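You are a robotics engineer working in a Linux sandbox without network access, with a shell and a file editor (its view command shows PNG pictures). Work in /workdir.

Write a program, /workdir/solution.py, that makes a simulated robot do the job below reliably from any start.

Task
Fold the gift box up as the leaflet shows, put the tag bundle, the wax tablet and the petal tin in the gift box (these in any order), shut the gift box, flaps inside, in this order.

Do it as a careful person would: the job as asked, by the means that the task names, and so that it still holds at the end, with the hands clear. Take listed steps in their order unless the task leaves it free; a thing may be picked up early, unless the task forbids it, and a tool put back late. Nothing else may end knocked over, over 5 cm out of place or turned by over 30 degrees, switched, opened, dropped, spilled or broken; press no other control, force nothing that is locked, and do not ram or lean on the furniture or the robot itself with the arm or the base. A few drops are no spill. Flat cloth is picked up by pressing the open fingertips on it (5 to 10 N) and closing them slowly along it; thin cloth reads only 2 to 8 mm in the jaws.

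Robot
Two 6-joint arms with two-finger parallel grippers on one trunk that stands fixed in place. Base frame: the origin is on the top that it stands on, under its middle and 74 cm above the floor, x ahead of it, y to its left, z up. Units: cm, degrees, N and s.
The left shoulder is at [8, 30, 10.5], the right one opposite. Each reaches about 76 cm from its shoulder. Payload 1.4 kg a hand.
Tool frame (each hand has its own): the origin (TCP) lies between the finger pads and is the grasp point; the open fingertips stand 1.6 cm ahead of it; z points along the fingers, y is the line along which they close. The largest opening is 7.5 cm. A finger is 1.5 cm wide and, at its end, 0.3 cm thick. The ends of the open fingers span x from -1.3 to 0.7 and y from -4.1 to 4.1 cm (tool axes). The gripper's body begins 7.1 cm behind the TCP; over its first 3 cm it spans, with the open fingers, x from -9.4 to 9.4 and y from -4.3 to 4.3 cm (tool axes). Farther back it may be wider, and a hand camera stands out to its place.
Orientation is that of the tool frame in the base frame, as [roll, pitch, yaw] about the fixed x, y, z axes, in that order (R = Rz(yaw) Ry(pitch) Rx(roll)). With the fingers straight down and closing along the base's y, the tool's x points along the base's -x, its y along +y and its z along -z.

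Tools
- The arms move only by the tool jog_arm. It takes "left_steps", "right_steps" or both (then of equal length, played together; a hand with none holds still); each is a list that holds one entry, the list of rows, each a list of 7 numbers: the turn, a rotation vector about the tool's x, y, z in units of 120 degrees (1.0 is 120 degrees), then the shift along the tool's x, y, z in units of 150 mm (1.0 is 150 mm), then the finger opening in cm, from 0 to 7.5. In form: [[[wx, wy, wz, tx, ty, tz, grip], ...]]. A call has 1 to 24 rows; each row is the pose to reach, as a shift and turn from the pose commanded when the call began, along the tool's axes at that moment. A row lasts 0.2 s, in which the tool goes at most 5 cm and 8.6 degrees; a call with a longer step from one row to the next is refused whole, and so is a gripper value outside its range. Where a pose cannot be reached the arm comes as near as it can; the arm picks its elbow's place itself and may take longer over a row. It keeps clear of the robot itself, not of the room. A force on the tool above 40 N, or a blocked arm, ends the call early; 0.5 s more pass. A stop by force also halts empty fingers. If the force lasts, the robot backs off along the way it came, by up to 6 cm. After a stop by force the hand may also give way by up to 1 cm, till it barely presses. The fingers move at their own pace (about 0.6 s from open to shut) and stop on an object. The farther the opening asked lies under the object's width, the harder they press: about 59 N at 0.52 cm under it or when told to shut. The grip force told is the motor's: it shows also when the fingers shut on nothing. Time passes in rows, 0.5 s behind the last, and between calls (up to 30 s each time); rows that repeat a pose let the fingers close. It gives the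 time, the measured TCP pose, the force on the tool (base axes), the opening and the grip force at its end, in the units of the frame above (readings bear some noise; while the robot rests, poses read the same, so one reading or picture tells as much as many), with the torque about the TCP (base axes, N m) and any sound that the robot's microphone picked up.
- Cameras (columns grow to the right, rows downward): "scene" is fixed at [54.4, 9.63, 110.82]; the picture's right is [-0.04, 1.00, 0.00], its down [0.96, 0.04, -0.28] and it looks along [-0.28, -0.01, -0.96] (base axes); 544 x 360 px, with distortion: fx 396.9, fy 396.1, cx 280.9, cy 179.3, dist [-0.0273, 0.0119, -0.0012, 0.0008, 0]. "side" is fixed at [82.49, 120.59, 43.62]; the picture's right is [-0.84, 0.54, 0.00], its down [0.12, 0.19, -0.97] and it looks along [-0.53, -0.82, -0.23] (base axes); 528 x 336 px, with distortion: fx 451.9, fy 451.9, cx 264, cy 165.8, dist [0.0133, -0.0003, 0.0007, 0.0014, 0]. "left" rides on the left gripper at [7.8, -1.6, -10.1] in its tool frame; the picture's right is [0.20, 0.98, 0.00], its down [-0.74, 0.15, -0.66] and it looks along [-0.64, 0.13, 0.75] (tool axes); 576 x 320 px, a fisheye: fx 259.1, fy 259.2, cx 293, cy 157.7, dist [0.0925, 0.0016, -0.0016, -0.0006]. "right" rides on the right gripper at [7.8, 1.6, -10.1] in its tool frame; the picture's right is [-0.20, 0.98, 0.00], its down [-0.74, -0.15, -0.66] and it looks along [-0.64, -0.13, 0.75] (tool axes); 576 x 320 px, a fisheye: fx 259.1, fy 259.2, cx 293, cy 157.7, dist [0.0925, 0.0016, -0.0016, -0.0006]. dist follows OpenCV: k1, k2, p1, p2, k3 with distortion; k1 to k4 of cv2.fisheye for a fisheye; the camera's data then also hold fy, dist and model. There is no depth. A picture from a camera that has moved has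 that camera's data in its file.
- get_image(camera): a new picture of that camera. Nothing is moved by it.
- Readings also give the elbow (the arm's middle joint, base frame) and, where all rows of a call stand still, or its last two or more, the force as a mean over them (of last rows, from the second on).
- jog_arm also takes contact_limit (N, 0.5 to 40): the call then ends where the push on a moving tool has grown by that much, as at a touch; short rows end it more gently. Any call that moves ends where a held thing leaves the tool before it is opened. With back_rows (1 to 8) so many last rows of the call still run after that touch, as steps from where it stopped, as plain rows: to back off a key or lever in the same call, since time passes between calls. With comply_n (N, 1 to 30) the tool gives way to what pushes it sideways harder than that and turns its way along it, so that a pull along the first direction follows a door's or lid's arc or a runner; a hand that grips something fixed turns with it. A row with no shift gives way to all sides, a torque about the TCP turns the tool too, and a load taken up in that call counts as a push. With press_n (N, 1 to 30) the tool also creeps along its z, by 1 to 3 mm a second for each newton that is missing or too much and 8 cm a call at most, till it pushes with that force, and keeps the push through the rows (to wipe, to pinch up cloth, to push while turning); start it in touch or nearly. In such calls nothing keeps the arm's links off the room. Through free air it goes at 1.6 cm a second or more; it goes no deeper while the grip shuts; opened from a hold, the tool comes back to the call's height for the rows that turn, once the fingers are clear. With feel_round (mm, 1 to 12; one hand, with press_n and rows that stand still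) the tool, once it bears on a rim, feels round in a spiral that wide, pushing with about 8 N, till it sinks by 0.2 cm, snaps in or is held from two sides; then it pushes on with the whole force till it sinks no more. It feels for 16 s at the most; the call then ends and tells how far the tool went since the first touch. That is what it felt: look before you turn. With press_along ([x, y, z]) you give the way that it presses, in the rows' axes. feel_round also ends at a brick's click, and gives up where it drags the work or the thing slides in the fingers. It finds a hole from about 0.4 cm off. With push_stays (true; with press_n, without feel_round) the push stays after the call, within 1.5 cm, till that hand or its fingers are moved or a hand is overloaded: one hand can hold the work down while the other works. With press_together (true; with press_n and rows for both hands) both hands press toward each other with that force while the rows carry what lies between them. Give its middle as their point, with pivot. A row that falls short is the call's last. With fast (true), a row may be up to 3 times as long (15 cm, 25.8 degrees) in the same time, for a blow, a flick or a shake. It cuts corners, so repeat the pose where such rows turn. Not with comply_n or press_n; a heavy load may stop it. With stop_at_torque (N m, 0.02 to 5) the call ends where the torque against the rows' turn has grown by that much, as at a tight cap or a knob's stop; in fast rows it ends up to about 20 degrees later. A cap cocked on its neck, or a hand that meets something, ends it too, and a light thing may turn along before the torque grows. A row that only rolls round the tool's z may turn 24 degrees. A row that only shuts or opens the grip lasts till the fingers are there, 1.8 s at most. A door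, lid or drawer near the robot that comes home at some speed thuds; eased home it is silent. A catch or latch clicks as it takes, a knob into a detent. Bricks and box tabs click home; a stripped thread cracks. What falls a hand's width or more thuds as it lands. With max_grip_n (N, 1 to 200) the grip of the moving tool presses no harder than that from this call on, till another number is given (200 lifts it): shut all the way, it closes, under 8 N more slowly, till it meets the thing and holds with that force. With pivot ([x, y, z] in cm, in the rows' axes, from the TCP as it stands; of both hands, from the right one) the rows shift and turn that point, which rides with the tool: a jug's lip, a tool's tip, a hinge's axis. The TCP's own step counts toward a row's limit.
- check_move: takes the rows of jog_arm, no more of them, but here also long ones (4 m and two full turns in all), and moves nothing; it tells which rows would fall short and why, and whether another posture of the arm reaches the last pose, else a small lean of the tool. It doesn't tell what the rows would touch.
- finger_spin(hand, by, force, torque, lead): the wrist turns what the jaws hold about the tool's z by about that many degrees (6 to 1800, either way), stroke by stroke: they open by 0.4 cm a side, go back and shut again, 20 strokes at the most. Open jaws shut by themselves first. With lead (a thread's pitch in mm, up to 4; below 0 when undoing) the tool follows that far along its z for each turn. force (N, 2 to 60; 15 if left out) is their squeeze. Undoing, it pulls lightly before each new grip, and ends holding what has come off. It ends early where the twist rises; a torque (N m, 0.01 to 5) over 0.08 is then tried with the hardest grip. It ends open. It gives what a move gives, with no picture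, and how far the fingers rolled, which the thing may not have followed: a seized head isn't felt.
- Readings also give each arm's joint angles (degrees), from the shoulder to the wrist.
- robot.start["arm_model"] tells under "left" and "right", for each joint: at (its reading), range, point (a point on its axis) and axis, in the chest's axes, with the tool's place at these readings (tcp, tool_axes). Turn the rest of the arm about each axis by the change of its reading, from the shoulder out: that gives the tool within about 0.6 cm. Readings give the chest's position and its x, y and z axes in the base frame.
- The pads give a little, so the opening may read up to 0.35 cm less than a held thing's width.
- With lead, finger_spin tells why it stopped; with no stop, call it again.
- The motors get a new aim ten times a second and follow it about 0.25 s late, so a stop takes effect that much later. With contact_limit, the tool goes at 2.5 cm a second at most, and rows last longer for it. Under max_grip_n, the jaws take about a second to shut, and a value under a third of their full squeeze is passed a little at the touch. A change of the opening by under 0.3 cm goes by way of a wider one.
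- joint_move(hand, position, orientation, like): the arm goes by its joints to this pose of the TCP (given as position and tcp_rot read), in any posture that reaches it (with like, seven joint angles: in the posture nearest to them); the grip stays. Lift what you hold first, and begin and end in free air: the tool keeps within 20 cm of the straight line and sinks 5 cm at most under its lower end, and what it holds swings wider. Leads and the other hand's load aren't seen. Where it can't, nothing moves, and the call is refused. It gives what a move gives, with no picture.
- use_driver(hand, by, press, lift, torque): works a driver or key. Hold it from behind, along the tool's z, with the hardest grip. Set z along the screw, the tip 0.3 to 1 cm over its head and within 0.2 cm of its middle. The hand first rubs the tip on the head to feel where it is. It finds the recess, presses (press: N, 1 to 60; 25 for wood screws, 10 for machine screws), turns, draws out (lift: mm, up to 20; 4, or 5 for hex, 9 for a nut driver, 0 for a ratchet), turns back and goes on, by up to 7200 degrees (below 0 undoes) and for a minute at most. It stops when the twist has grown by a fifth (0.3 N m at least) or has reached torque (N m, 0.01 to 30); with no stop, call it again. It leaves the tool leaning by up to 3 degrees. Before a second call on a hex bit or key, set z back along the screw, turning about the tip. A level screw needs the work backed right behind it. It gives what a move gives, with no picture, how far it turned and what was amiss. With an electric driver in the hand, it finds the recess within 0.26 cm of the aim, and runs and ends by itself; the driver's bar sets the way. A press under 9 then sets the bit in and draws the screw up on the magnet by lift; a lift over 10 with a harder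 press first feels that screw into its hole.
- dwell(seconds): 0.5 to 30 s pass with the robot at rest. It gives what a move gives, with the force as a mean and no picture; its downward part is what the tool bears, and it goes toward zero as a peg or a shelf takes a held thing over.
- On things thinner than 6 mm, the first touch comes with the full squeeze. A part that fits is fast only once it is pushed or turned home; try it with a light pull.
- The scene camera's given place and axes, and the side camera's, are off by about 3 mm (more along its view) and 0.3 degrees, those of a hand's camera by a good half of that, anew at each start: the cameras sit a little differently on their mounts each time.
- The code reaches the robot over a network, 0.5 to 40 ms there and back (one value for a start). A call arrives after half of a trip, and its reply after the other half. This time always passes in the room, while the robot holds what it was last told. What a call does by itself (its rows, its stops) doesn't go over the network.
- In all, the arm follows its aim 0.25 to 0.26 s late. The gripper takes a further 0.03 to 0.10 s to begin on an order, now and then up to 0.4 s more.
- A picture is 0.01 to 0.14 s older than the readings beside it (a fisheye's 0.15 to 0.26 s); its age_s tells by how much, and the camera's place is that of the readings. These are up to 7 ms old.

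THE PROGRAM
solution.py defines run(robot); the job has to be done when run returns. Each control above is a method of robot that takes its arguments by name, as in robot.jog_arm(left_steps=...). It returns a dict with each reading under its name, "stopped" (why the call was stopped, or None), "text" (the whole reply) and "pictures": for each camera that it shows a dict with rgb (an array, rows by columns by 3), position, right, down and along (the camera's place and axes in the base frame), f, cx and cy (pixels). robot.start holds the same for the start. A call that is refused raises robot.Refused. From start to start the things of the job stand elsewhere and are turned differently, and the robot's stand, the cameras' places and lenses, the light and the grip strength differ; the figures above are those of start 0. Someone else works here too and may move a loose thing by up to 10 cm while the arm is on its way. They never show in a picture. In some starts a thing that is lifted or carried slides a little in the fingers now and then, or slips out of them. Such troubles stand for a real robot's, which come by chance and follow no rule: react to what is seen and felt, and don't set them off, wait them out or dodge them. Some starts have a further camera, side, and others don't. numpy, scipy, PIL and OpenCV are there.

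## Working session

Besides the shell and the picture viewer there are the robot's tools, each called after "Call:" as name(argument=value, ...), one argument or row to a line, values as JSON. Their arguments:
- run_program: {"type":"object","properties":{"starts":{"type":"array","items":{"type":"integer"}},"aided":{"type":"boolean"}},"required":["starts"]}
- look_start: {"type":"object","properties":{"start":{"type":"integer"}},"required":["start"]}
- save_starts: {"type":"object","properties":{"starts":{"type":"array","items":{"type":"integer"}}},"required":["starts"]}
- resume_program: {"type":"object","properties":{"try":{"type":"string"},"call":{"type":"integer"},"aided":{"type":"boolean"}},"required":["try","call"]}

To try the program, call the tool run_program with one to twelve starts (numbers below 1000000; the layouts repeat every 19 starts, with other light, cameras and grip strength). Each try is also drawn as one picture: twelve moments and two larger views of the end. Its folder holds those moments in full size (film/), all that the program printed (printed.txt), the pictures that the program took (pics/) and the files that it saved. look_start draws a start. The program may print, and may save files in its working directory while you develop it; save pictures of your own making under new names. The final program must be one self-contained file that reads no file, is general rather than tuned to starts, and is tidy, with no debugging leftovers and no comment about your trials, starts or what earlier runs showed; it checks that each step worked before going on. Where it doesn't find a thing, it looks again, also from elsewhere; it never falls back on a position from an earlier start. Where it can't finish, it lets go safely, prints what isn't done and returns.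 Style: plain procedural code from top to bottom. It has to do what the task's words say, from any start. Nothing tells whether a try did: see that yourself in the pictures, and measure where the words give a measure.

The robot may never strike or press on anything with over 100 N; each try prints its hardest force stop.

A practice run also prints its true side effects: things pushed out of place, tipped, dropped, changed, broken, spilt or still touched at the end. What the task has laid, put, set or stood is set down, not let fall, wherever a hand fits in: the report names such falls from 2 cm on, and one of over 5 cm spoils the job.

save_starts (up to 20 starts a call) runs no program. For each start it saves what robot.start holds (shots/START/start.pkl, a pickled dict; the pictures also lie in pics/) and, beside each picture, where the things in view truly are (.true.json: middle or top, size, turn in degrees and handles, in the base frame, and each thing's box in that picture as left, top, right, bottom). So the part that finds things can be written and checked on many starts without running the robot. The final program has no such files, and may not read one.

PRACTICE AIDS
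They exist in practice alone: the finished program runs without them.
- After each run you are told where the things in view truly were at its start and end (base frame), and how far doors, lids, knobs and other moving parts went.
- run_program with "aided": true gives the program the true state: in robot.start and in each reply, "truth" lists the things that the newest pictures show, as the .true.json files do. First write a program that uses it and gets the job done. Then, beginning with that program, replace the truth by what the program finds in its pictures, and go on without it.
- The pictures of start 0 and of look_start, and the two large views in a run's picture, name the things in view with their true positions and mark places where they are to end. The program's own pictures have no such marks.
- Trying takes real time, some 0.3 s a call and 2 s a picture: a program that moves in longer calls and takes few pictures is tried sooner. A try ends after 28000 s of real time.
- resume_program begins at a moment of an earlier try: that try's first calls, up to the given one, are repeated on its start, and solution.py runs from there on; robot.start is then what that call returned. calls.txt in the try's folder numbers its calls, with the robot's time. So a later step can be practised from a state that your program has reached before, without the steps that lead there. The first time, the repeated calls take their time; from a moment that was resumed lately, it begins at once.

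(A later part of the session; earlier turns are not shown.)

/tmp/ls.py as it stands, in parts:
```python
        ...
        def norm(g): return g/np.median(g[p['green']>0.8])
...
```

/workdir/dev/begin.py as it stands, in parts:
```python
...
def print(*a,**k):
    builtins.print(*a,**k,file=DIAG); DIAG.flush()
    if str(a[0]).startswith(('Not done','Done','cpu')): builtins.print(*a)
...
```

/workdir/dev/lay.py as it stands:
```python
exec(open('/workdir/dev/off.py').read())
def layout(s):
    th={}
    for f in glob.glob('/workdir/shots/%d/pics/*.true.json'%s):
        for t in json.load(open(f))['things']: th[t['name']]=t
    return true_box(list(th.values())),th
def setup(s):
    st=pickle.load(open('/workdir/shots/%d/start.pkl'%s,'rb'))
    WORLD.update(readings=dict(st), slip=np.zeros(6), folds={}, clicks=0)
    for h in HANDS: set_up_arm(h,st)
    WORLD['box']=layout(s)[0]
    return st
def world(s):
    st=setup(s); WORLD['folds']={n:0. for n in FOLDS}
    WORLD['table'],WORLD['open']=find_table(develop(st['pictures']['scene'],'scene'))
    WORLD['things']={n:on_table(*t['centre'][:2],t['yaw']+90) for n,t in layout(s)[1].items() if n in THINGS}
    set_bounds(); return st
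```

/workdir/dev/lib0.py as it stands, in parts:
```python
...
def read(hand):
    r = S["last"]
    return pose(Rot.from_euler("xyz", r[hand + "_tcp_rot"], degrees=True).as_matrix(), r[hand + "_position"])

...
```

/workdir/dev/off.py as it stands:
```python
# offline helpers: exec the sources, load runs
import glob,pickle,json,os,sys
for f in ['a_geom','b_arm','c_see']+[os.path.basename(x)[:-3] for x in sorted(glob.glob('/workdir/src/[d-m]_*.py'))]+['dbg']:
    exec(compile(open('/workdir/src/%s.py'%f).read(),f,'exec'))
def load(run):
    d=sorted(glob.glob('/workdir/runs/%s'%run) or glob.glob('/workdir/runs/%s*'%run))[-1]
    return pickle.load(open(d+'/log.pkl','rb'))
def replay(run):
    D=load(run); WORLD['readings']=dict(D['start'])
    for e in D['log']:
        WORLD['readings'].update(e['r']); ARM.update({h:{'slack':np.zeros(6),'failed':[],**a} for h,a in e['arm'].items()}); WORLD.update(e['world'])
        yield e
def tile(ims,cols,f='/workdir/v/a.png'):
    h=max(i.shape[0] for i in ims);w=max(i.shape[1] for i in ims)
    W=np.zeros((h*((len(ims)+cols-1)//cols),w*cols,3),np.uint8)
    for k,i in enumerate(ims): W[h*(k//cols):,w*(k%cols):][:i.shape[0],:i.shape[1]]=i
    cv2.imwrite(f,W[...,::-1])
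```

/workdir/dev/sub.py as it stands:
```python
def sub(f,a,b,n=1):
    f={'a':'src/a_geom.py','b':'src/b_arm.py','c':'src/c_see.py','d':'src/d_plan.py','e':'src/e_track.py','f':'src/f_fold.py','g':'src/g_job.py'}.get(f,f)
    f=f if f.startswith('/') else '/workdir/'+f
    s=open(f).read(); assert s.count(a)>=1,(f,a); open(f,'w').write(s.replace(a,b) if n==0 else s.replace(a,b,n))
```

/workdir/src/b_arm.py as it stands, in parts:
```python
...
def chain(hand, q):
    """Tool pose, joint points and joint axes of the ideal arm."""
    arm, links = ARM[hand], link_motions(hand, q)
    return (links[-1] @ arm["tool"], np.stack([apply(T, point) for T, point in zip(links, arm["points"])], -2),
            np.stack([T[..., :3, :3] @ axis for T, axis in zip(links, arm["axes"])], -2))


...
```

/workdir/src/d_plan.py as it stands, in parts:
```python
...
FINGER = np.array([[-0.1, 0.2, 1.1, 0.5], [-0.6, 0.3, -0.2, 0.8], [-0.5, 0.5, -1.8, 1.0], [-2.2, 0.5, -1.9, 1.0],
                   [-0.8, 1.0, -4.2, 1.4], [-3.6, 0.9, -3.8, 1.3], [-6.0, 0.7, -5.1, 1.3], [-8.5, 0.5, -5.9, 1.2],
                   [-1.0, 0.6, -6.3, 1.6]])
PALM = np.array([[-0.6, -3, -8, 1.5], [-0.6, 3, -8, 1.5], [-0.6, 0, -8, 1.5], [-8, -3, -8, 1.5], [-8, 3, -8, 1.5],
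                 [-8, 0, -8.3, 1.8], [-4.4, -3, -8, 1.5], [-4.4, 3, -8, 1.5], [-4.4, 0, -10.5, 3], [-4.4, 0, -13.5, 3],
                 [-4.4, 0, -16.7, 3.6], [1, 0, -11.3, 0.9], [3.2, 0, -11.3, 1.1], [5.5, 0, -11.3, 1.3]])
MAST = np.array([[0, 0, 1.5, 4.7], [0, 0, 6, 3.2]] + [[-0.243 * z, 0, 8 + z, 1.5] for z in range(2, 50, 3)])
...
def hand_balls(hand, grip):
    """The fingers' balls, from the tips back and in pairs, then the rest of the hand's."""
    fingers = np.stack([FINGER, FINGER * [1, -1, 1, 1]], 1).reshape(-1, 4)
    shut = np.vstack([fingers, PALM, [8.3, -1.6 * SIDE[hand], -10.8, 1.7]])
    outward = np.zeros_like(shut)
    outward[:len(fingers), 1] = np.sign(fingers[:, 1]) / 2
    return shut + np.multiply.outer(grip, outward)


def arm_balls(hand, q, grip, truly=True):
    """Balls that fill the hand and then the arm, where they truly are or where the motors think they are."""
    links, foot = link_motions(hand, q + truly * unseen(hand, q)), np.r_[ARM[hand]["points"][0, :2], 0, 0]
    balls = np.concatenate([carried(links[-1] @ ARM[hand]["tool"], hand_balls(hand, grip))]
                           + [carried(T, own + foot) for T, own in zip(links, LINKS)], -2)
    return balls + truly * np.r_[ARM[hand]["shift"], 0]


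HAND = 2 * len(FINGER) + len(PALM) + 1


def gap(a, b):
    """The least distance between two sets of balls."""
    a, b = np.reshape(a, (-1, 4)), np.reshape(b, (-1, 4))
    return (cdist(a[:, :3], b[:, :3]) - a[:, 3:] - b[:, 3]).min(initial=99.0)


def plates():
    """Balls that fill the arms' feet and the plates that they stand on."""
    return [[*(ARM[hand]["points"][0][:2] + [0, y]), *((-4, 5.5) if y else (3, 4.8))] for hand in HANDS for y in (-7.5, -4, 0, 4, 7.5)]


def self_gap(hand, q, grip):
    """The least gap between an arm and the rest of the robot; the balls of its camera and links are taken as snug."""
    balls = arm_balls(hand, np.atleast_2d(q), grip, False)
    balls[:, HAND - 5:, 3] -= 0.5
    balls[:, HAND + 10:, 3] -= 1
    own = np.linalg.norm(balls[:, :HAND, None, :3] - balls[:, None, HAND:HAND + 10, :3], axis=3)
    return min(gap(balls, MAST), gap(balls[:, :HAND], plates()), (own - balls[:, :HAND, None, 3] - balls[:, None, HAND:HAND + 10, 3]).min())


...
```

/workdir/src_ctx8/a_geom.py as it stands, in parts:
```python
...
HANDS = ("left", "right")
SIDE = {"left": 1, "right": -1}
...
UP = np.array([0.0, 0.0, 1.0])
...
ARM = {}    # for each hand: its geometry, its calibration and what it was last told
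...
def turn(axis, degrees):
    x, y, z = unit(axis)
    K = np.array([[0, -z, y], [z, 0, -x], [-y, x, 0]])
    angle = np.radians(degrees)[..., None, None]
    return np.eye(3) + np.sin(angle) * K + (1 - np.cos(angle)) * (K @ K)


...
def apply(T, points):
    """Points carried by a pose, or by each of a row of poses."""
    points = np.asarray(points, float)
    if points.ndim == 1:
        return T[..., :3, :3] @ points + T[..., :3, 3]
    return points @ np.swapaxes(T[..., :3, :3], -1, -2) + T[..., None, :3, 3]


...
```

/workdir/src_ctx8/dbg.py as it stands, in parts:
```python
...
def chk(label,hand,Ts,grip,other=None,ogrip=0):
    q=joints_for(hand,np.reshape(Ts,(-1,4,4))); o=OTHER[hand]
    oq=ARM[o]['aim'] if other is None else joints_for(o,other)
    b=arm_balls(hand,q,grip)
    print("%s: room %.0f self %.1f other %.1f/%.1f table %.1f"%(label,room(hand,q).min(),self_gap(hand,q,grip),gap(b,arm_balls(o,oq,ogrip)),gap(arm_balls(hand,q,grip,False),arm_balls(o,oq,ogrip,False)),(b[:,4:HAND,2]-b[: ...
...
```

Call:
run_program(
  starts=[2,5],
  aided=true,
)

```text
start 2: the program ran to its end; ended at 38 s after 522 calls; force stops 0; side effects: none; picture: runs/051_start2/film.png
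truly, at the start (base frame, cm): gift box middle [16.7, 13.4, 0.2], turned 93.0 degrees; tag bundle middle [22.4, -10.7, 0.8], turned -106.0 degrees; gift box inside top [16.6, 13.4, 0.3], turned 93.0 degrees; wax tablet middle [0.9, -9.8, 0.8], turned -106.0 degrees; petal tin middle [17.5, 41.4, 0.9], turned -114.0 degrees; gift box right front ear middle [24.8, 25.1, 0.2], turned to -0.0 degrees (shut 90.0, open 0.0); gift box inner wall middle [30.1, 14.0, 0.2], turned to -0.0 degrees (shut 90.0, open 0.0); gift box wall top middle [27.6, 13.9, 0.2], turned to -0.0 degrees (shut 90.0, open 0.0); gift box front wall middle [25.2, 13.8, 0.2], turned to -0.0 degrees (shut 90.0, open 0.0); gift box right side middle [16.2, 24.7, 0.2], turned to 0.0 degrees (shut 90.0, open 0.0); gift box left front ear middle [25.9, 2.5, 0.2], turned to -0.0 degrees (shut 90.0, open 0.0); gift box right back ear middle [7.9, 24.3, 0.2], turned to 0.0 degrees (shut 90.0, open 0.0); gift box left side middle [17.3, 2.1, 0.2], turned to 0.0 degrees (shut 90.0, open 0.0); gift box back wall middle [8.3, 13.0, 0.2], turned to -0.0 degrees (shut 90.0, open 0.0); gift box right lid wing middle [-0.3, 22.9, 0.2], turned to 0.0 degrees (shut 90.0, open 0.0); gift box left back ear middle [8.9, 1.7, 0.2], turned to 0.0 degrees (shut 90.0, open 0.0)
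truly, at the end (base frame, cm): gift box middle [16.7, 13.4, 0.2], turned 93.0 degrees; tag bundle middle [22.4, -10.7, 0.8], turned -106.0 degrees; gift box inside top [16.6, 13.4, 0.3], turned 93.0 degrees; wax tablet middle [0.9, -9.8, 0.8], turned -106.0 degrees; petal tin middle [17.5, 41.4, 0.9], turned -114.0 degrees; gift box right front ear middle [24.8, 25.1, 0.2], turned to -0.0 degrees (shut 90.0, open 0.0); gift box inner wall middle [30.1, 14.0, 0.2], turned to -0.0 degrees (shut 90.0, open 0.0); gift box wall top middle [27.6, 13.9, 0.2], turned to -0.0 degrees (shut 90.0, open 0.0); gift box front wall middle [25.2, 13.8, 0.2], turned to -0.0 degrees (shut 90.0, open 0.0); gift box right side middle [16.2, 24.7, 0.2], turned to 0.0 degrees (shut 90.0, open 0.0); gift box left front ear middle [25.9, 2.5, 0.2], turned to -0.0 degrees (shut 90.0, open 0.0); gift box right back ear middle [7.9, 24.3, 0.2], turned to 0.0 degrees (shut 90.0, open 0.0); gift box left side middle [17.3, 2.1, 0.2], turned to 0.0 degrees (shut 90.0, open 0.0); gift box back wall middle [8.3, 13.0, 0.2], turned to -0.0 degrees (shut 90.0, open 0.0); gift box right lid wing middle [-0.3, 22.9, 0.2], turned to 0.0 degrees (shut 90.0, open 0.0); gift box left back ear middle [8.9, 1.7, 0.2], turned to 0.0 degrees (shut 90.0, open 0.0)
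truly, parts that move: gift box right front ear turns from 90 (shut) to 0 (open) degrees: -0 at the start, -0 to -0 on the way, -0 at the end; gift box inner wall turns from 90 (shut) to 0 (open) degrees: -0 at the start, -0 to -0 on the way, -0 at the end; gift box wall top turns from 90 (shut) to 0 (open) degrees: -0 at the start, -0 to -0 on the way, -0 at the end; gift box front wall turns from 90 (shut) to 0 (open) degrees: -0 at the start, -0 to -0 on the way, -0 at the end; gift box right side turns from 90 (shut) to 0 (open) degrees: 0 at the start, 0 to 0 on the way, 0 at the end; gift box left front ear turns from 90 (shut) to 0 (open) degrees: -0 at the start, -0 to -0 on the way, -0 at the end; gift box right back ear turns from 90 (shut) to 0 (open) degrees: 0 at the start, 0 to 0 on the way, 0 at the end; gift box left side turns from 90 (shut) to 0 (open) degrees: 0 at the start, 0 to 0 on the way, 0 at the end
Done 520

start 5: the program ran to its end; ended at 26 s after 522 calls; force stops 0; side effects: none; picture: runs/051_start5/film.png
truly, at the start (base frame, cm): gift box middle [18.8, 7.8, 0.2], turned 93.0 degrees; tag bundle middle [0.9, -14.5, 0.8], turned -157.0 degrees; gift box inside top [18.6, 7.8, 0.3], turned 93.0 degrees; wax tablet middle [25.7, -12.2, 0.8], turned 90.0 degrees; petal tin middle [24.8, 28.4, 0.9], turned 87.0 degrees; gift box right front ear middle [26.9, 19.4, 0.2], turned to -0.0 degrees (shut 90.0, open 0.0); gift box inner wall middle [32.1, 8.3, 0.2], turned to -0.0 degrees (shut 90.0, open 0.0); gift box wall top middle [29.7, 8.2, 0.2], turned to -0.0 degrees (shut 90.0, open 0.0); gift box right side middle [18.3, 19.1, 0.2], turned to 0.0 degrees (shut 90.0, open 0.0); gift box front wall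 middle [27.2, 8.1, 0.2], turned to -0.0 degrees (shut 90.0, open 0.0); gift box left front ear middle [27.9, -3.1, 0.2], turned to -0.0 degrees (shut 90.0, open 0.0); gift box right back ear middle [9.9, 18.7, 0.2], turned to 0.0 degrees (shut 90.0, open 0.0); gift box left side middle [19.3, -3.5, 0.2], turned to 0.0 degrees (shut 90.0, open 0.0); gift box back wall middle [10.3, 7.4, 0.2], turned to -0.0 degrees (shut 90.0, open 0.0); gift box left back ear middle [10.9, -3.9, 0.2], turned to 0.0 degrees (shut 90.0, open 0.0); gift box right lid wing middle [1.7, 17.3, 0.2], turned to 0.0 degrees (shut 90.0, open 0.0)
truly, at the end (base frame, cm): gift box middle [18.8, 7.8, 0.2], turned 93.0 degrees; tag bundle middle [0.9, -14.5, 0.8], turned -157.0 degrees; gift box inside top [18.6, 7.8, 0.3], turned 93.0 degrees; wax tablet middle [25.7, -12.2, 0.8], turned 90.0 degrees; petal tin middle [24.8, 28.4, 0.9], turned 87.0 degrees; gift box right front ear middle [26.9, 19.4, 0.2], turned to -0.0 degrees (shut 90.0, open 0.0); gift box inner wall middle [32.1, 8.3, 0.2], turned to -0.0 degrees (shut 90.0, open 0.0); gift box wall top middle [29.7, 8.2, 0.2], turned to -0.0 degrees (shut 90.0, open 0.0); gift box right side middle [18.3, 19.1, 0.2], turned to 0.0 degrees (shut 90.0, open 0.0); gift box front wall middle [27.2, 8.1, 0.2], turned to -0.0 degrees (shut 90.0, open 0.0); gift box left front ear middle [27.9, -3.1, 0.2], turned to -0.0 degrees (shut 90.0, open 0.0); gift box right back ear middle [9.9, 18.7, 0.2], turned to 0.0 degrees (shut 90.0, open 0.0); gift box left side middle [19.3, -3.5, 0.2], turned to 0.0 degrees (shut 90.0, open 0.0); gift box back wall middle [10.3, 7.4, 0.2], turned to -0.0 degrees (shut 90.0, open 0.0); gift box left back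 ear middle [10.9, -3.9, 0.2], turned to 0.0 degrees (shut 90.0, open 0.0); gift box right lid wing middle [1.7, 17.3, 0.2], turned to 0.0 degrees (shut 90.0, open 0.0)
truly, parts that move: gift box right front ear turns from 90 (shut) to 0 (open) degrees: -0 at the start, -0 to -0 on the way, -0 at the end; gift box inner wall turns from 90 (shut) to 0 (open) degrees: -0 at the start, -0 to -0 on the way, -0 at the end; gift box wall top turns from 90 (shut) to 0 (open) degrees: -0 at the start, -0 to -0 on the way, -0 at the end; gift box right side turns from 90 (shut) to 0 (open) degrees: 0 at the start, 0 to 0 on the way, 0 at the end; gift box front wall turns from 90 (shut) to 0 (open) degrees: -0 at the start, -0 to -0 on the way, -0 at the end; gift box left front ear turns from 90 (shut) to 0 (open) degrees: -0 at the start, -0 to -0 on the way, -0 at the end; gift box right back ear turns from 90 (shut) to 0 (open) degrees: 0 at the start, 0 to 0 on the way, 0 at the end; gift box left side turns from 90 (shut) to 0 (open) degrees: 0 at the start, 0 to 0 on the way, 0 at the end
Done 520
```

```bash
cd /workdir; export OMP_NUM_THREADS=1; cat > dev/chk.py <<'E'
exec(open('/workdir/dev/lay.py').read())
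import collections
setup(2)
D=[x for s in (2,5) for x in pickle.load(open('/workdir/runs/051_start%d/chk.pkl'%s,'rb'))]
B=[];FREE=[]
for h,qs,g,t in D:
    m=re.search(r'\(row (\d+): the arm would meet',t)
    if m:
        k=int(m[1])-1
        if k>7: B.append((h,(qs[k-1]+qs[k])/2,g))
        elif __name__=='__main__': print('early',k,end='; ')
    else: FREE.append((h,qs[-1],g))
def pairs(h,q,g):
    b=arm_balls(h,q,g,False); out=[]
    for name,A,O in (('mast',b,MAST),('plate',b[:HAND],np.array(plates())),('own',b[:HAND],b[HAND:HAND+10])):
        d=cdist(A[:,:3],O[:,:3])-A[:,3:]-O[:,3]; i,j=np.unravel_index(d.argmin(),d.shape); out.append((d.min(),name,int(i),int(j)))
    return min(out)
if __name__=='__main__':
    G=collections.defaultdict(list); P=[]
    for h,q,g in B:
        d,name,i,j=pairs(h,q,g)
        who='F%d'%(i//2) if i<18 else 'P%d'%(i-18) if i<HAND-1 else 'cam' if i==HAND-1 else 'L%d'%(i-HAND)
        G[name,min(j,2) if name=='mast' else j%5 if name=='plate' else j,who].append(self_gap(h,q,g))
        if name=='own' or (name=='plate' and j%5==2):
            b=arm_balls(h,q,g,False)[i]; P.append([*(turn(UP,q[0]*SIDE[h])@(b[:3]-ARM[h]['points'][0]*[1,1,0])),b[3],self_gap(h,q,g),SIDE[h],who=='cam'])
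    for k in sorted(G):
        if len(G[k])>4: print(k,len(G[k]),np.percentile(G[k],[0,25,50,75,100]).round(1))
    print(len(B),len(FREE),np.percentile(np.concatenate(list(G.values())),[0,5,25,50,75,95,100]))
    P=np.array(P); im=np.full((420,1000,3),255,np.uint8)
    for x,y,z,r,d,s,c in P:
        col=tuple(int(v) for v in cv2.applyColorMap(np.uint8([[np.clip((d+0.5)/3.5,0,1)*255]]),cv2.COLORMAP_JET)[0,0])
        cv2.circle(im,(int(250+500*(s<0)+y*20),int(415-z*18)),4,col,-1 if c else 2)
    cv2.imwrite('/workdir/v/a.png',im)
E
python3 dev/chk.py
```

```text
early 6; early 7; early 7; early 6; early 6; early 6; early 6; early 6; early 6; early 7; early 6; early 6; early 6; early 6; early 7; early 6; early 6; early 7; early 7; early 6; early 7; early 6; early 6; early 7; early 6; early 6; early 6; ('mast', 1, 'F7') 6 [0.7 0.9 1.2 1.5 1.8]
('mast', 2, 'F7') 5 [0.1 0.1 0.8 1.3 2. ]
('mast', 2, 'L15') 20 [-0.3  0.3  0.8  1.3  2.4]
('own', 0, 'F2') 15 [0.4 0.7 0.9 1.  1.2]
('own', 0, 'F3') 8 [0.5 0.7 0.7 0.8 1.1]
('own', 0, 'F4') 82 [0.3 0.9 1.3 1.5 3.7]
('own', 0, 'F5') 43 [0.5 0.7 0.9 1.3 3.9]
('own', 0, 'F6') 31 [1.  1.3 1.6 2.1 2.5]
('own', 0, 'F7') 24 [1.3 1.7 1.9 2.  2.5]
('own', 0, 'F8') 58 [1.1 1.5 1.7 2.  3.8]
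('own', 0, 'P0') 42 [-0.   0.6  0.9  1.   3. ]
('own', 0, 'P1') 51 [0.2 0.7 1.  1.2 2.6]
('own', 0, 'P10') 8 [0.9 1.  1.1 2.6 2.7]
('own', 0, 'P13') 33 [-0.1  0.8  1.   1.5  3.8]
('own', 0, 'P3') 27 [0.4 0.9 1.1 1.4 3.1]
('own', 0, 'P4') 34 [0.2 0.7 1.  1.3 3.8]
('own', 0, 'P6') 27 [0.4 0.7 0.9 2.3 3.7]
('own', 0, 'P7') 27 [0.2 0.6 0.8 1.  3.3]
('own', 0, 'cam') 191 [0.7 1.4 1.6 2.  3. ]
('own', 1, 'P13') 6 [0.4 0.6 0.9 1.1 1.3]
('own', 1, 'cam') 158 [0.6 1.2 1.6 2.  3. ]
('own', 2, 'cam') 30 [0.  0.6 0.9 1.1 1.7]
('plate', 0, 'F0') 9 [-0.5  0.5  1.4  1.4  3.2]
('plate', 4, 'F0') 5 [-1.2  0.2  1.   1.7  2.9]
978 35 [-1.24  0.42  0.9   1.33  1.79  2.69  3.89]
```

View /workdir/v/a.png

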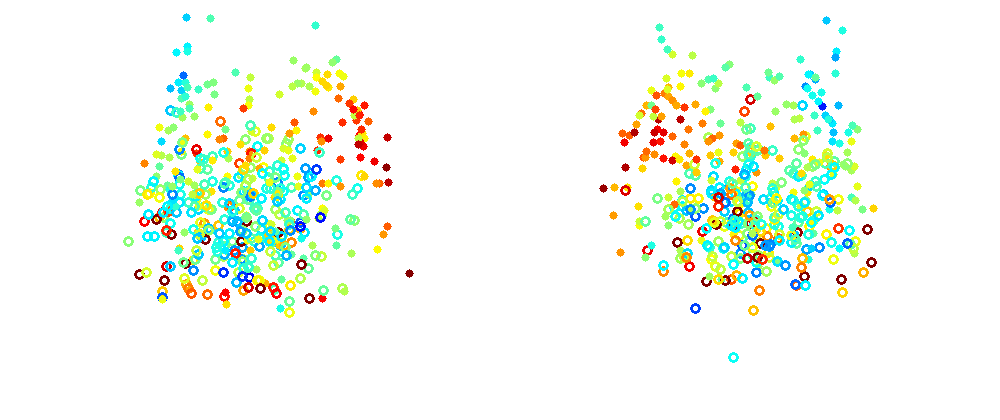

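```bash
cd /workdir; export OMP_NUM_THREADS=1; cat > /tmp/m.py <<'E'
__name__='x'
exec(open('/workdir/dev/chk.py').read())
from scipy.optimize import least_squares
for h,q,g in B:
    if self_gap(h,q,g)>3.3: print(h[0],q.round(0),g,end=' | ')
print()
B=[b for b in B if self_gap(*b)<3.3]
Q={h:(np.array([q for hh,q,g in B if hh==h]),np.array([g for hh,q,g in B if hh==h])) for h in HANDS}
BB={h:arm_balls(h,*Q[h],False) for h in HANDS}; TT={h:chain(h,Q[h][0])[0] for h in HANDS}
def res(x):
    out=[]
    for h in HANDS:
        b=BB[h].copy(); b[:,HAND-1,:3]=apply(TT[h],x[:3]*[1,SIDE[h],1]); b[:,HAND-1,3]=x[3]
        b[:,HAND-5:,3]-=0.5; b[:,HAND+10:,3]-=1; b[:,12:18,3]+=x[4]; b[:,HAND,3]+=x[5]; b[:,HAND+1:HAND+5,3]+=x[6]
        own=(np.linalg.norm(b[:,:HAND,None,:3]-b[:,None,HAND:HAND+10,:3],axis=3)-b[:,:HAND,None,3]-b[:,None,HAND:HAND+10,3]).min((1,2))
        o=[(np.linalg.norm(A[:,:,None,:3]-O[:,:3],axis=3)-A[:,:,None,3]-O[:,3]).min((1,2)) for A,O in ((b,MAST),(b[:,:HAND],np.array(plates())))]
        out.append(np.min([own]+o,0)-1.1)
    return np.concatenate(out)
x0=np.array([8.3,-1.6,-10.8,1.7,0,0,0]); r=least_squares(res,x0,loss='soft_l1',f_scale=0.4); print(r.x)
for x in (x0,r.x): print(np.percentile(res(x)+1.1,[0,5,25,50,75,95,99,100]))
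E
python3 /tmp/m.py
```

```text
l [ 25. -46. 162.  37. 102.  43.] 7.5 | l [ 85. -20. 135.  71.  91.  84.] 7.5 | r [ 92. -20. 140.  66. 100. -67.] 7.5 | r [ 47. -28. 150.  54.  81. -95.] 7.5 | l [ 64. -26. 159.  47. 117. -69.] 0.0 | r [ 62.  20. 135.  82. 107. -96.] 0.0 | l [ 88. -15. 135.  68.  89. -68.] 7.5 | r [-61. -12. 145.  64.  62.  63.] 7.5 | r [ 92. -24. 138.  67.  90. -70.] 7.5 | r [-97. -20. 157.  54.  35.  56.] 0.0 | 
[  8.2   -2.09 -10.83   2.46   0.72  -0.16  -0.41]
[-1.24  0.42  0.89  1.32  1.77  2.61  3.19  3.28]
[-1.24  0.32  0.8   1.06  1.37  2.11  2.94  3.44]
```

```bash
cd /workdir; export OMP_NUM_THREADS=1; cat > /tmp/e.py <<'E'
exec(open('/workdir/dev/sub.py').read())
sub('d','''[8.3, -1.6 * SIDE[hand], -10.8, 1.7]''','''[8.25, -1.9 * SIDE[hand], -10.8, 1.7]''')
sub('d','''HAND = 2 * len(FINGER) + len(PALM) + 1
''','''HAND = 2 * len(FINGER) + len(PALM) + 1
# How much larger each of an arm's balls is taken to be when the robot keeps clear of itself.
SHYNESS = np.repeat([0, 0.7, 0, -0.5, 0.3, -0.7, -0.9, -0.5, -1.5], [12, 6, 10, 4, 1, 1, 4, 5, 6])
''')
sub('d','''robot; the balls of its camera and links are taken as snug."""''','''robot."""''')
sub('d','''    balls[:, HAND - 5:, 3] -= 0.5
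    balls[:, HAND + 10:, 3] -= 1
''','''    balls[..., 3] += SHYNESS
''')
E
python3 /tmp/e.py; cat > /tmp/m.py <<'E'
__name__='x'
exec(open('/workdir/dev/chk.py').read())
for qs,g,t in pickle.load(open('/workdir/runs/049_start2/chk.pkl','rb')):
    m=re.search(r'\(row (\d+): the arm would meet',t)
    if m and int(m[1])>8: k=int(m[1])-1; B.append(('right',(qs[k-1]+qs[k])/2,7.5))
R=[]
for h,q,g in B:
    b=arm_balls(h,q,g,False); b[:,3]+=SHYNESS
    o=min(gap(b,MAST),gap(b[:HAND],b[HAND:HAND+10]),gap(b[:HAND],plates()[2::5]))
    if o>2.4:
        d=cdist(b[:HAND,:3],np.array(plates())[:,:3])-b[:HAND,3:]-np.array(plates())[:,3]; i=d.min(1).argmin()
        R.append((*(b[i,:3]-[6,30*SIDE[h],0])*[1,-SIDE[h],1],b[i,3],d.min(),o))
print(len(R)); print('; '.join('%.0f %.0f %.1f r%.1f p%.1f o%.1f'%r for r in sorted(R,key=lambda r:r[1])))
E
python3 /tmp/m.py
```

```text
79
3 -11 3.8 r0.5 p2.9 o3.1; 3 -11 5.7 r1.5 p3.7 o4.3; 4 -11 4.2 r1.5 p2.6 o3.4; 6 -10 3.1 r1.9 p2.5 o3.8; 5 -10 5.9 r1.9 p4.0 o2.6; 3 -10 3.5 r0.5 p2.6 o2.9; 6 -10 2.2 r1.0 p2.4 o3.2; 6 -10 4.9 r1.9 p3.3 o3.3; 6 -9 0.2 r0.8 p1.4 o3.9; 7 -8 3.9 r1.0 p4.1 o2.5; 7 -7 6.6 r2.0 p3.8 o3.0; 7 -7 5.0 r2.0 p3.2 o2.5; 6 -6 5.9 r1.5 p2.4 o2.4; 9 1 2.6 r1.5 p3.1 o2.9; 9 5 7.4 r2.3 p4.0 o2.9; 8 6 7.0 r1.5 p4.4 o3.5; 6 6 6.1 r1.9 p2.7 o2.7; 8 7 5.1 r1.9 p3.7 o3.1; 5 8 5.2 r0.5 p4.4 o2.8; 7 8 3.3 r1.0 p3.9 o3.3; 6 8 4.6 r1.9 p3.2 o3.6; 6 8 6.5 r2.3 p3.4 o2.5; 4 8 6.3 r0.5 p4.4 o2.7; 1 9 7.3 r1.5 p3.6 o2.7; 4 9 6.2 r0.5 p5.0 o3.5; 4 9 7.7 r2.3 p3.9 o2.9; 5 9 2.1 r0.5 p2.0 o3.1; -4 9 8.3 r2.3 p4.2 o2.6; 4 9 5.7 r0.5 p4.6 o2.9; 3 9 6.3 r0.5 p5.0 o2.6; 4 9 3.4 r0.5 p2.9 o5.1; 5 10 2.5 r0.5 p2.6 o2.8; 3 10 7.4 r2.0 p4.3 o2.8; 4 10 6.0 r0.5 p5.1 o2.8; 5 10 4.5 r0.5 p4.2 o3.2; 3 10 4.3 r0.5 p3.3 o3.1; 5 10 5.0 r1.5 p3.5 o4.1; 4 10 5.4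 r1.9 p3.3 o3.8; 3 10 6.3 r0.5 p5.1 o3.0; 6 10 1.5 r0.8 p2.6 o3.9; 3 10 2.9 r0.5 p1.9 o2.9; 7 10 2.1 r1.9 p2.5 o2.9; 4 10 4.9 r0.5 p4.1 o2.6; 3 10 4.8 r0.5 p3.7 o4.1; -2 11 5.8 r0.5 p4.6 o2.8; -1 11 6.1 r0.5 p4.7 o2.9; 2 11 5.3 r0.5 p4.1 o3.5; 2 11 1.9 r0.5 p1.1 o3.8; -3 11 4.3 r0.5 p3.6 o2.8; -3 11 5.8 r0.5 p4.7 o4.1; 2 11 1.7 r0.5 p1.0 o2.5; -2 11 5.6 r0.5 p4.5 o3.1; 3 11 6.4 r2.0 p4.0 o4.0; -1 11 6.3 r0.5 p4.9 o2.4; 3 11 -0.7 r0.5 p-0.5 o3.1; -1 11 0.9 r0.5 p0.2 o3.6; 2 11 5.8 r0.5 p4.8 o2.5; 5 11 4.0 r2.0 p2.6 o3.9; -3 11 4.3 r0.5 p3.6 o2.5; 5 11 4.4 r2.0 p3.0 o3.4; 4 11 6.3 r1.9 p4.4 o3.0; 2 11 5.6 r0.5 p4.6 o3.3; 0 12 4.3 r0.5 p3.2 o6.0; -1 12 5.8 r0.5 p4.7 o2.5; 7 12 1.5 r0.5 p3.5 o3.1; 3 12 2.2 r2.0 p0.5 o3.7; 0 12 6.2 r0.5 p5.1 o3.4; 0 12 0.6 r0.5 p0.4 o4.8; 2 12 3.2 r2.0 p1.4 o4.2; 4 12 -0.9 r2.0 p-0.6 o5.3; -1 12 5.4 r0.5 p4.6 o2.9; 0 12 1.6 r0.5 p1.4 o2.6; -1 13 4.6 r0.5 p4.0 o2.7; 0 13 4.5 r0.5 p3.9 o2.7; 1 13 1.9 r0.5 p1.9 o4.0; 1 13 5.5 r1.9 p3.6 o3.4; 1 14 5.2 r1.3 p4.4 o4.4; 1 14 0.0 r0.5 p1.7 o4.8; 3 14 3.1 r0.5 p4.3 o3.1
```

```bash
cd /workdir; export OMP_NUM_THREADS=1; cat > /tmp/m.py <<'E'
__name__='x'
exec(open('/workdir/dev/chk.py').read())
from scipy.optimize import least_squares
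for qs,g,t in pickle.load(open('/workdir/runs/049_start2/chk.pkl','rb')):
    m=re.search(r'\(row (\d+): the arm would meet',t)
    if m and int(m[1])>8: k=int(m[1])-1; B.append(('right',(qs[k-1]+qs[k])/2,7.5))
b=np.array([arm_balls(h,q,g,False) for h,q,g in B]); b[...,3]+=SHYNESS
def G(A,O): return (np.linalg.norm(A[:,:,None,:3]-O[...,:3],axis=3)-A[:,:,None,3]-O[...,3]).min((1,2))
fix=np.minimum(G(b,MAST),G(b[:,:HAND],b[:,None,HAND:HAND+10]))
def res(x):
    P=np.array([[6,30*s+y,x[0],5.5] for s in (1,-1) for y in (-7.5,-4,4,7.5)]+[[6+x[3],30*s+y*x[4],x[1],x[2]] for s in (1,-1) for y in (-1,1)])
    return np.minimum(fix,G(b[:,:HAND],P))-1.1
x0=np.array([-4,3,4.8,0,0.]); r=least_squares(res,x0+[0,1,0,0,1],loss='soft_l1',f_scale=0.6); print(r.x)
for x in (x0,r.x,[-4.6,4,5.8,0,0],[-4.6,4.5,5.6,0,0]): print(np.percentile(res(np.array(x))+1.1,[0,1,5,25,50,75,95,99,100]))
E
python3 /tmp/m.py
```

```text
[-7.74  3.04  2.96  0.18  7.47]
[-1.24 -0.4   0.13  0.73  1.02  1.34  2.25  3.26  4.36]
[-0.92 -0.39  0.16  0.72  0.99  1.28  1.73  2.    2.35]
[-1.73 -0.9  -0.1   0.7   1.    1.32  2.18  3.18  4.36]
[-1.58 -0.85 -0.08  0.71  1.    1.32  2.2   3.18  4.36]
```

```bash
cd /workdir; export OMP_NUM_THREADS=1; python3 - <<'E'
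s=open('/tmp/m.py').read().split('def res')[0]
exec(s)
def res(x):
    P=np.array([[6,30*s+y*k,z,r] for s in (1,-1) for k in (1,-1) for y,z,r in np.reshape(x,(-1,3))])
    return np.minimum(fix,G(b[:,:HAND],P))-1.1
for x0 in ([0.,3,4.8,4,3,3.5,7.5,2,3.3],[0.,3,4.8,4,3,3.5,7,0,4.5]):
    r=least_squares(res,x0,loss='soft_l1',f_scale=0.6); print(r.x,r.cost)
sel=fix>1.8
for x in (r.x,[0,3,4.8,4,3,3,7.5,3,3],[0,3,4.5,4,3,3.3,7.3,3,3]): print(sel.sum(),np.percentile(res(np.array(x))[sel]+1.1,[0,5,25,50,75,95,100]))
E
```

```text
[-1.69  2.82  3.25  4.73  3.84  2.47  7.36  2.95  3.14] 118.18491275186125
[0.96 3.22 3.06 6.45 5.83 0.51 7.33 2.9  3.18] 118.20278969102142
152 [0.01 0.5  1.05 1.46 1.83 2.06 2.35]
152 [0.06 0.5  1.1  1.53 1.84 2.09 2.35]
152 [-0.11  0.63  1.19  1.6   1.87  2.11  2.35]
```

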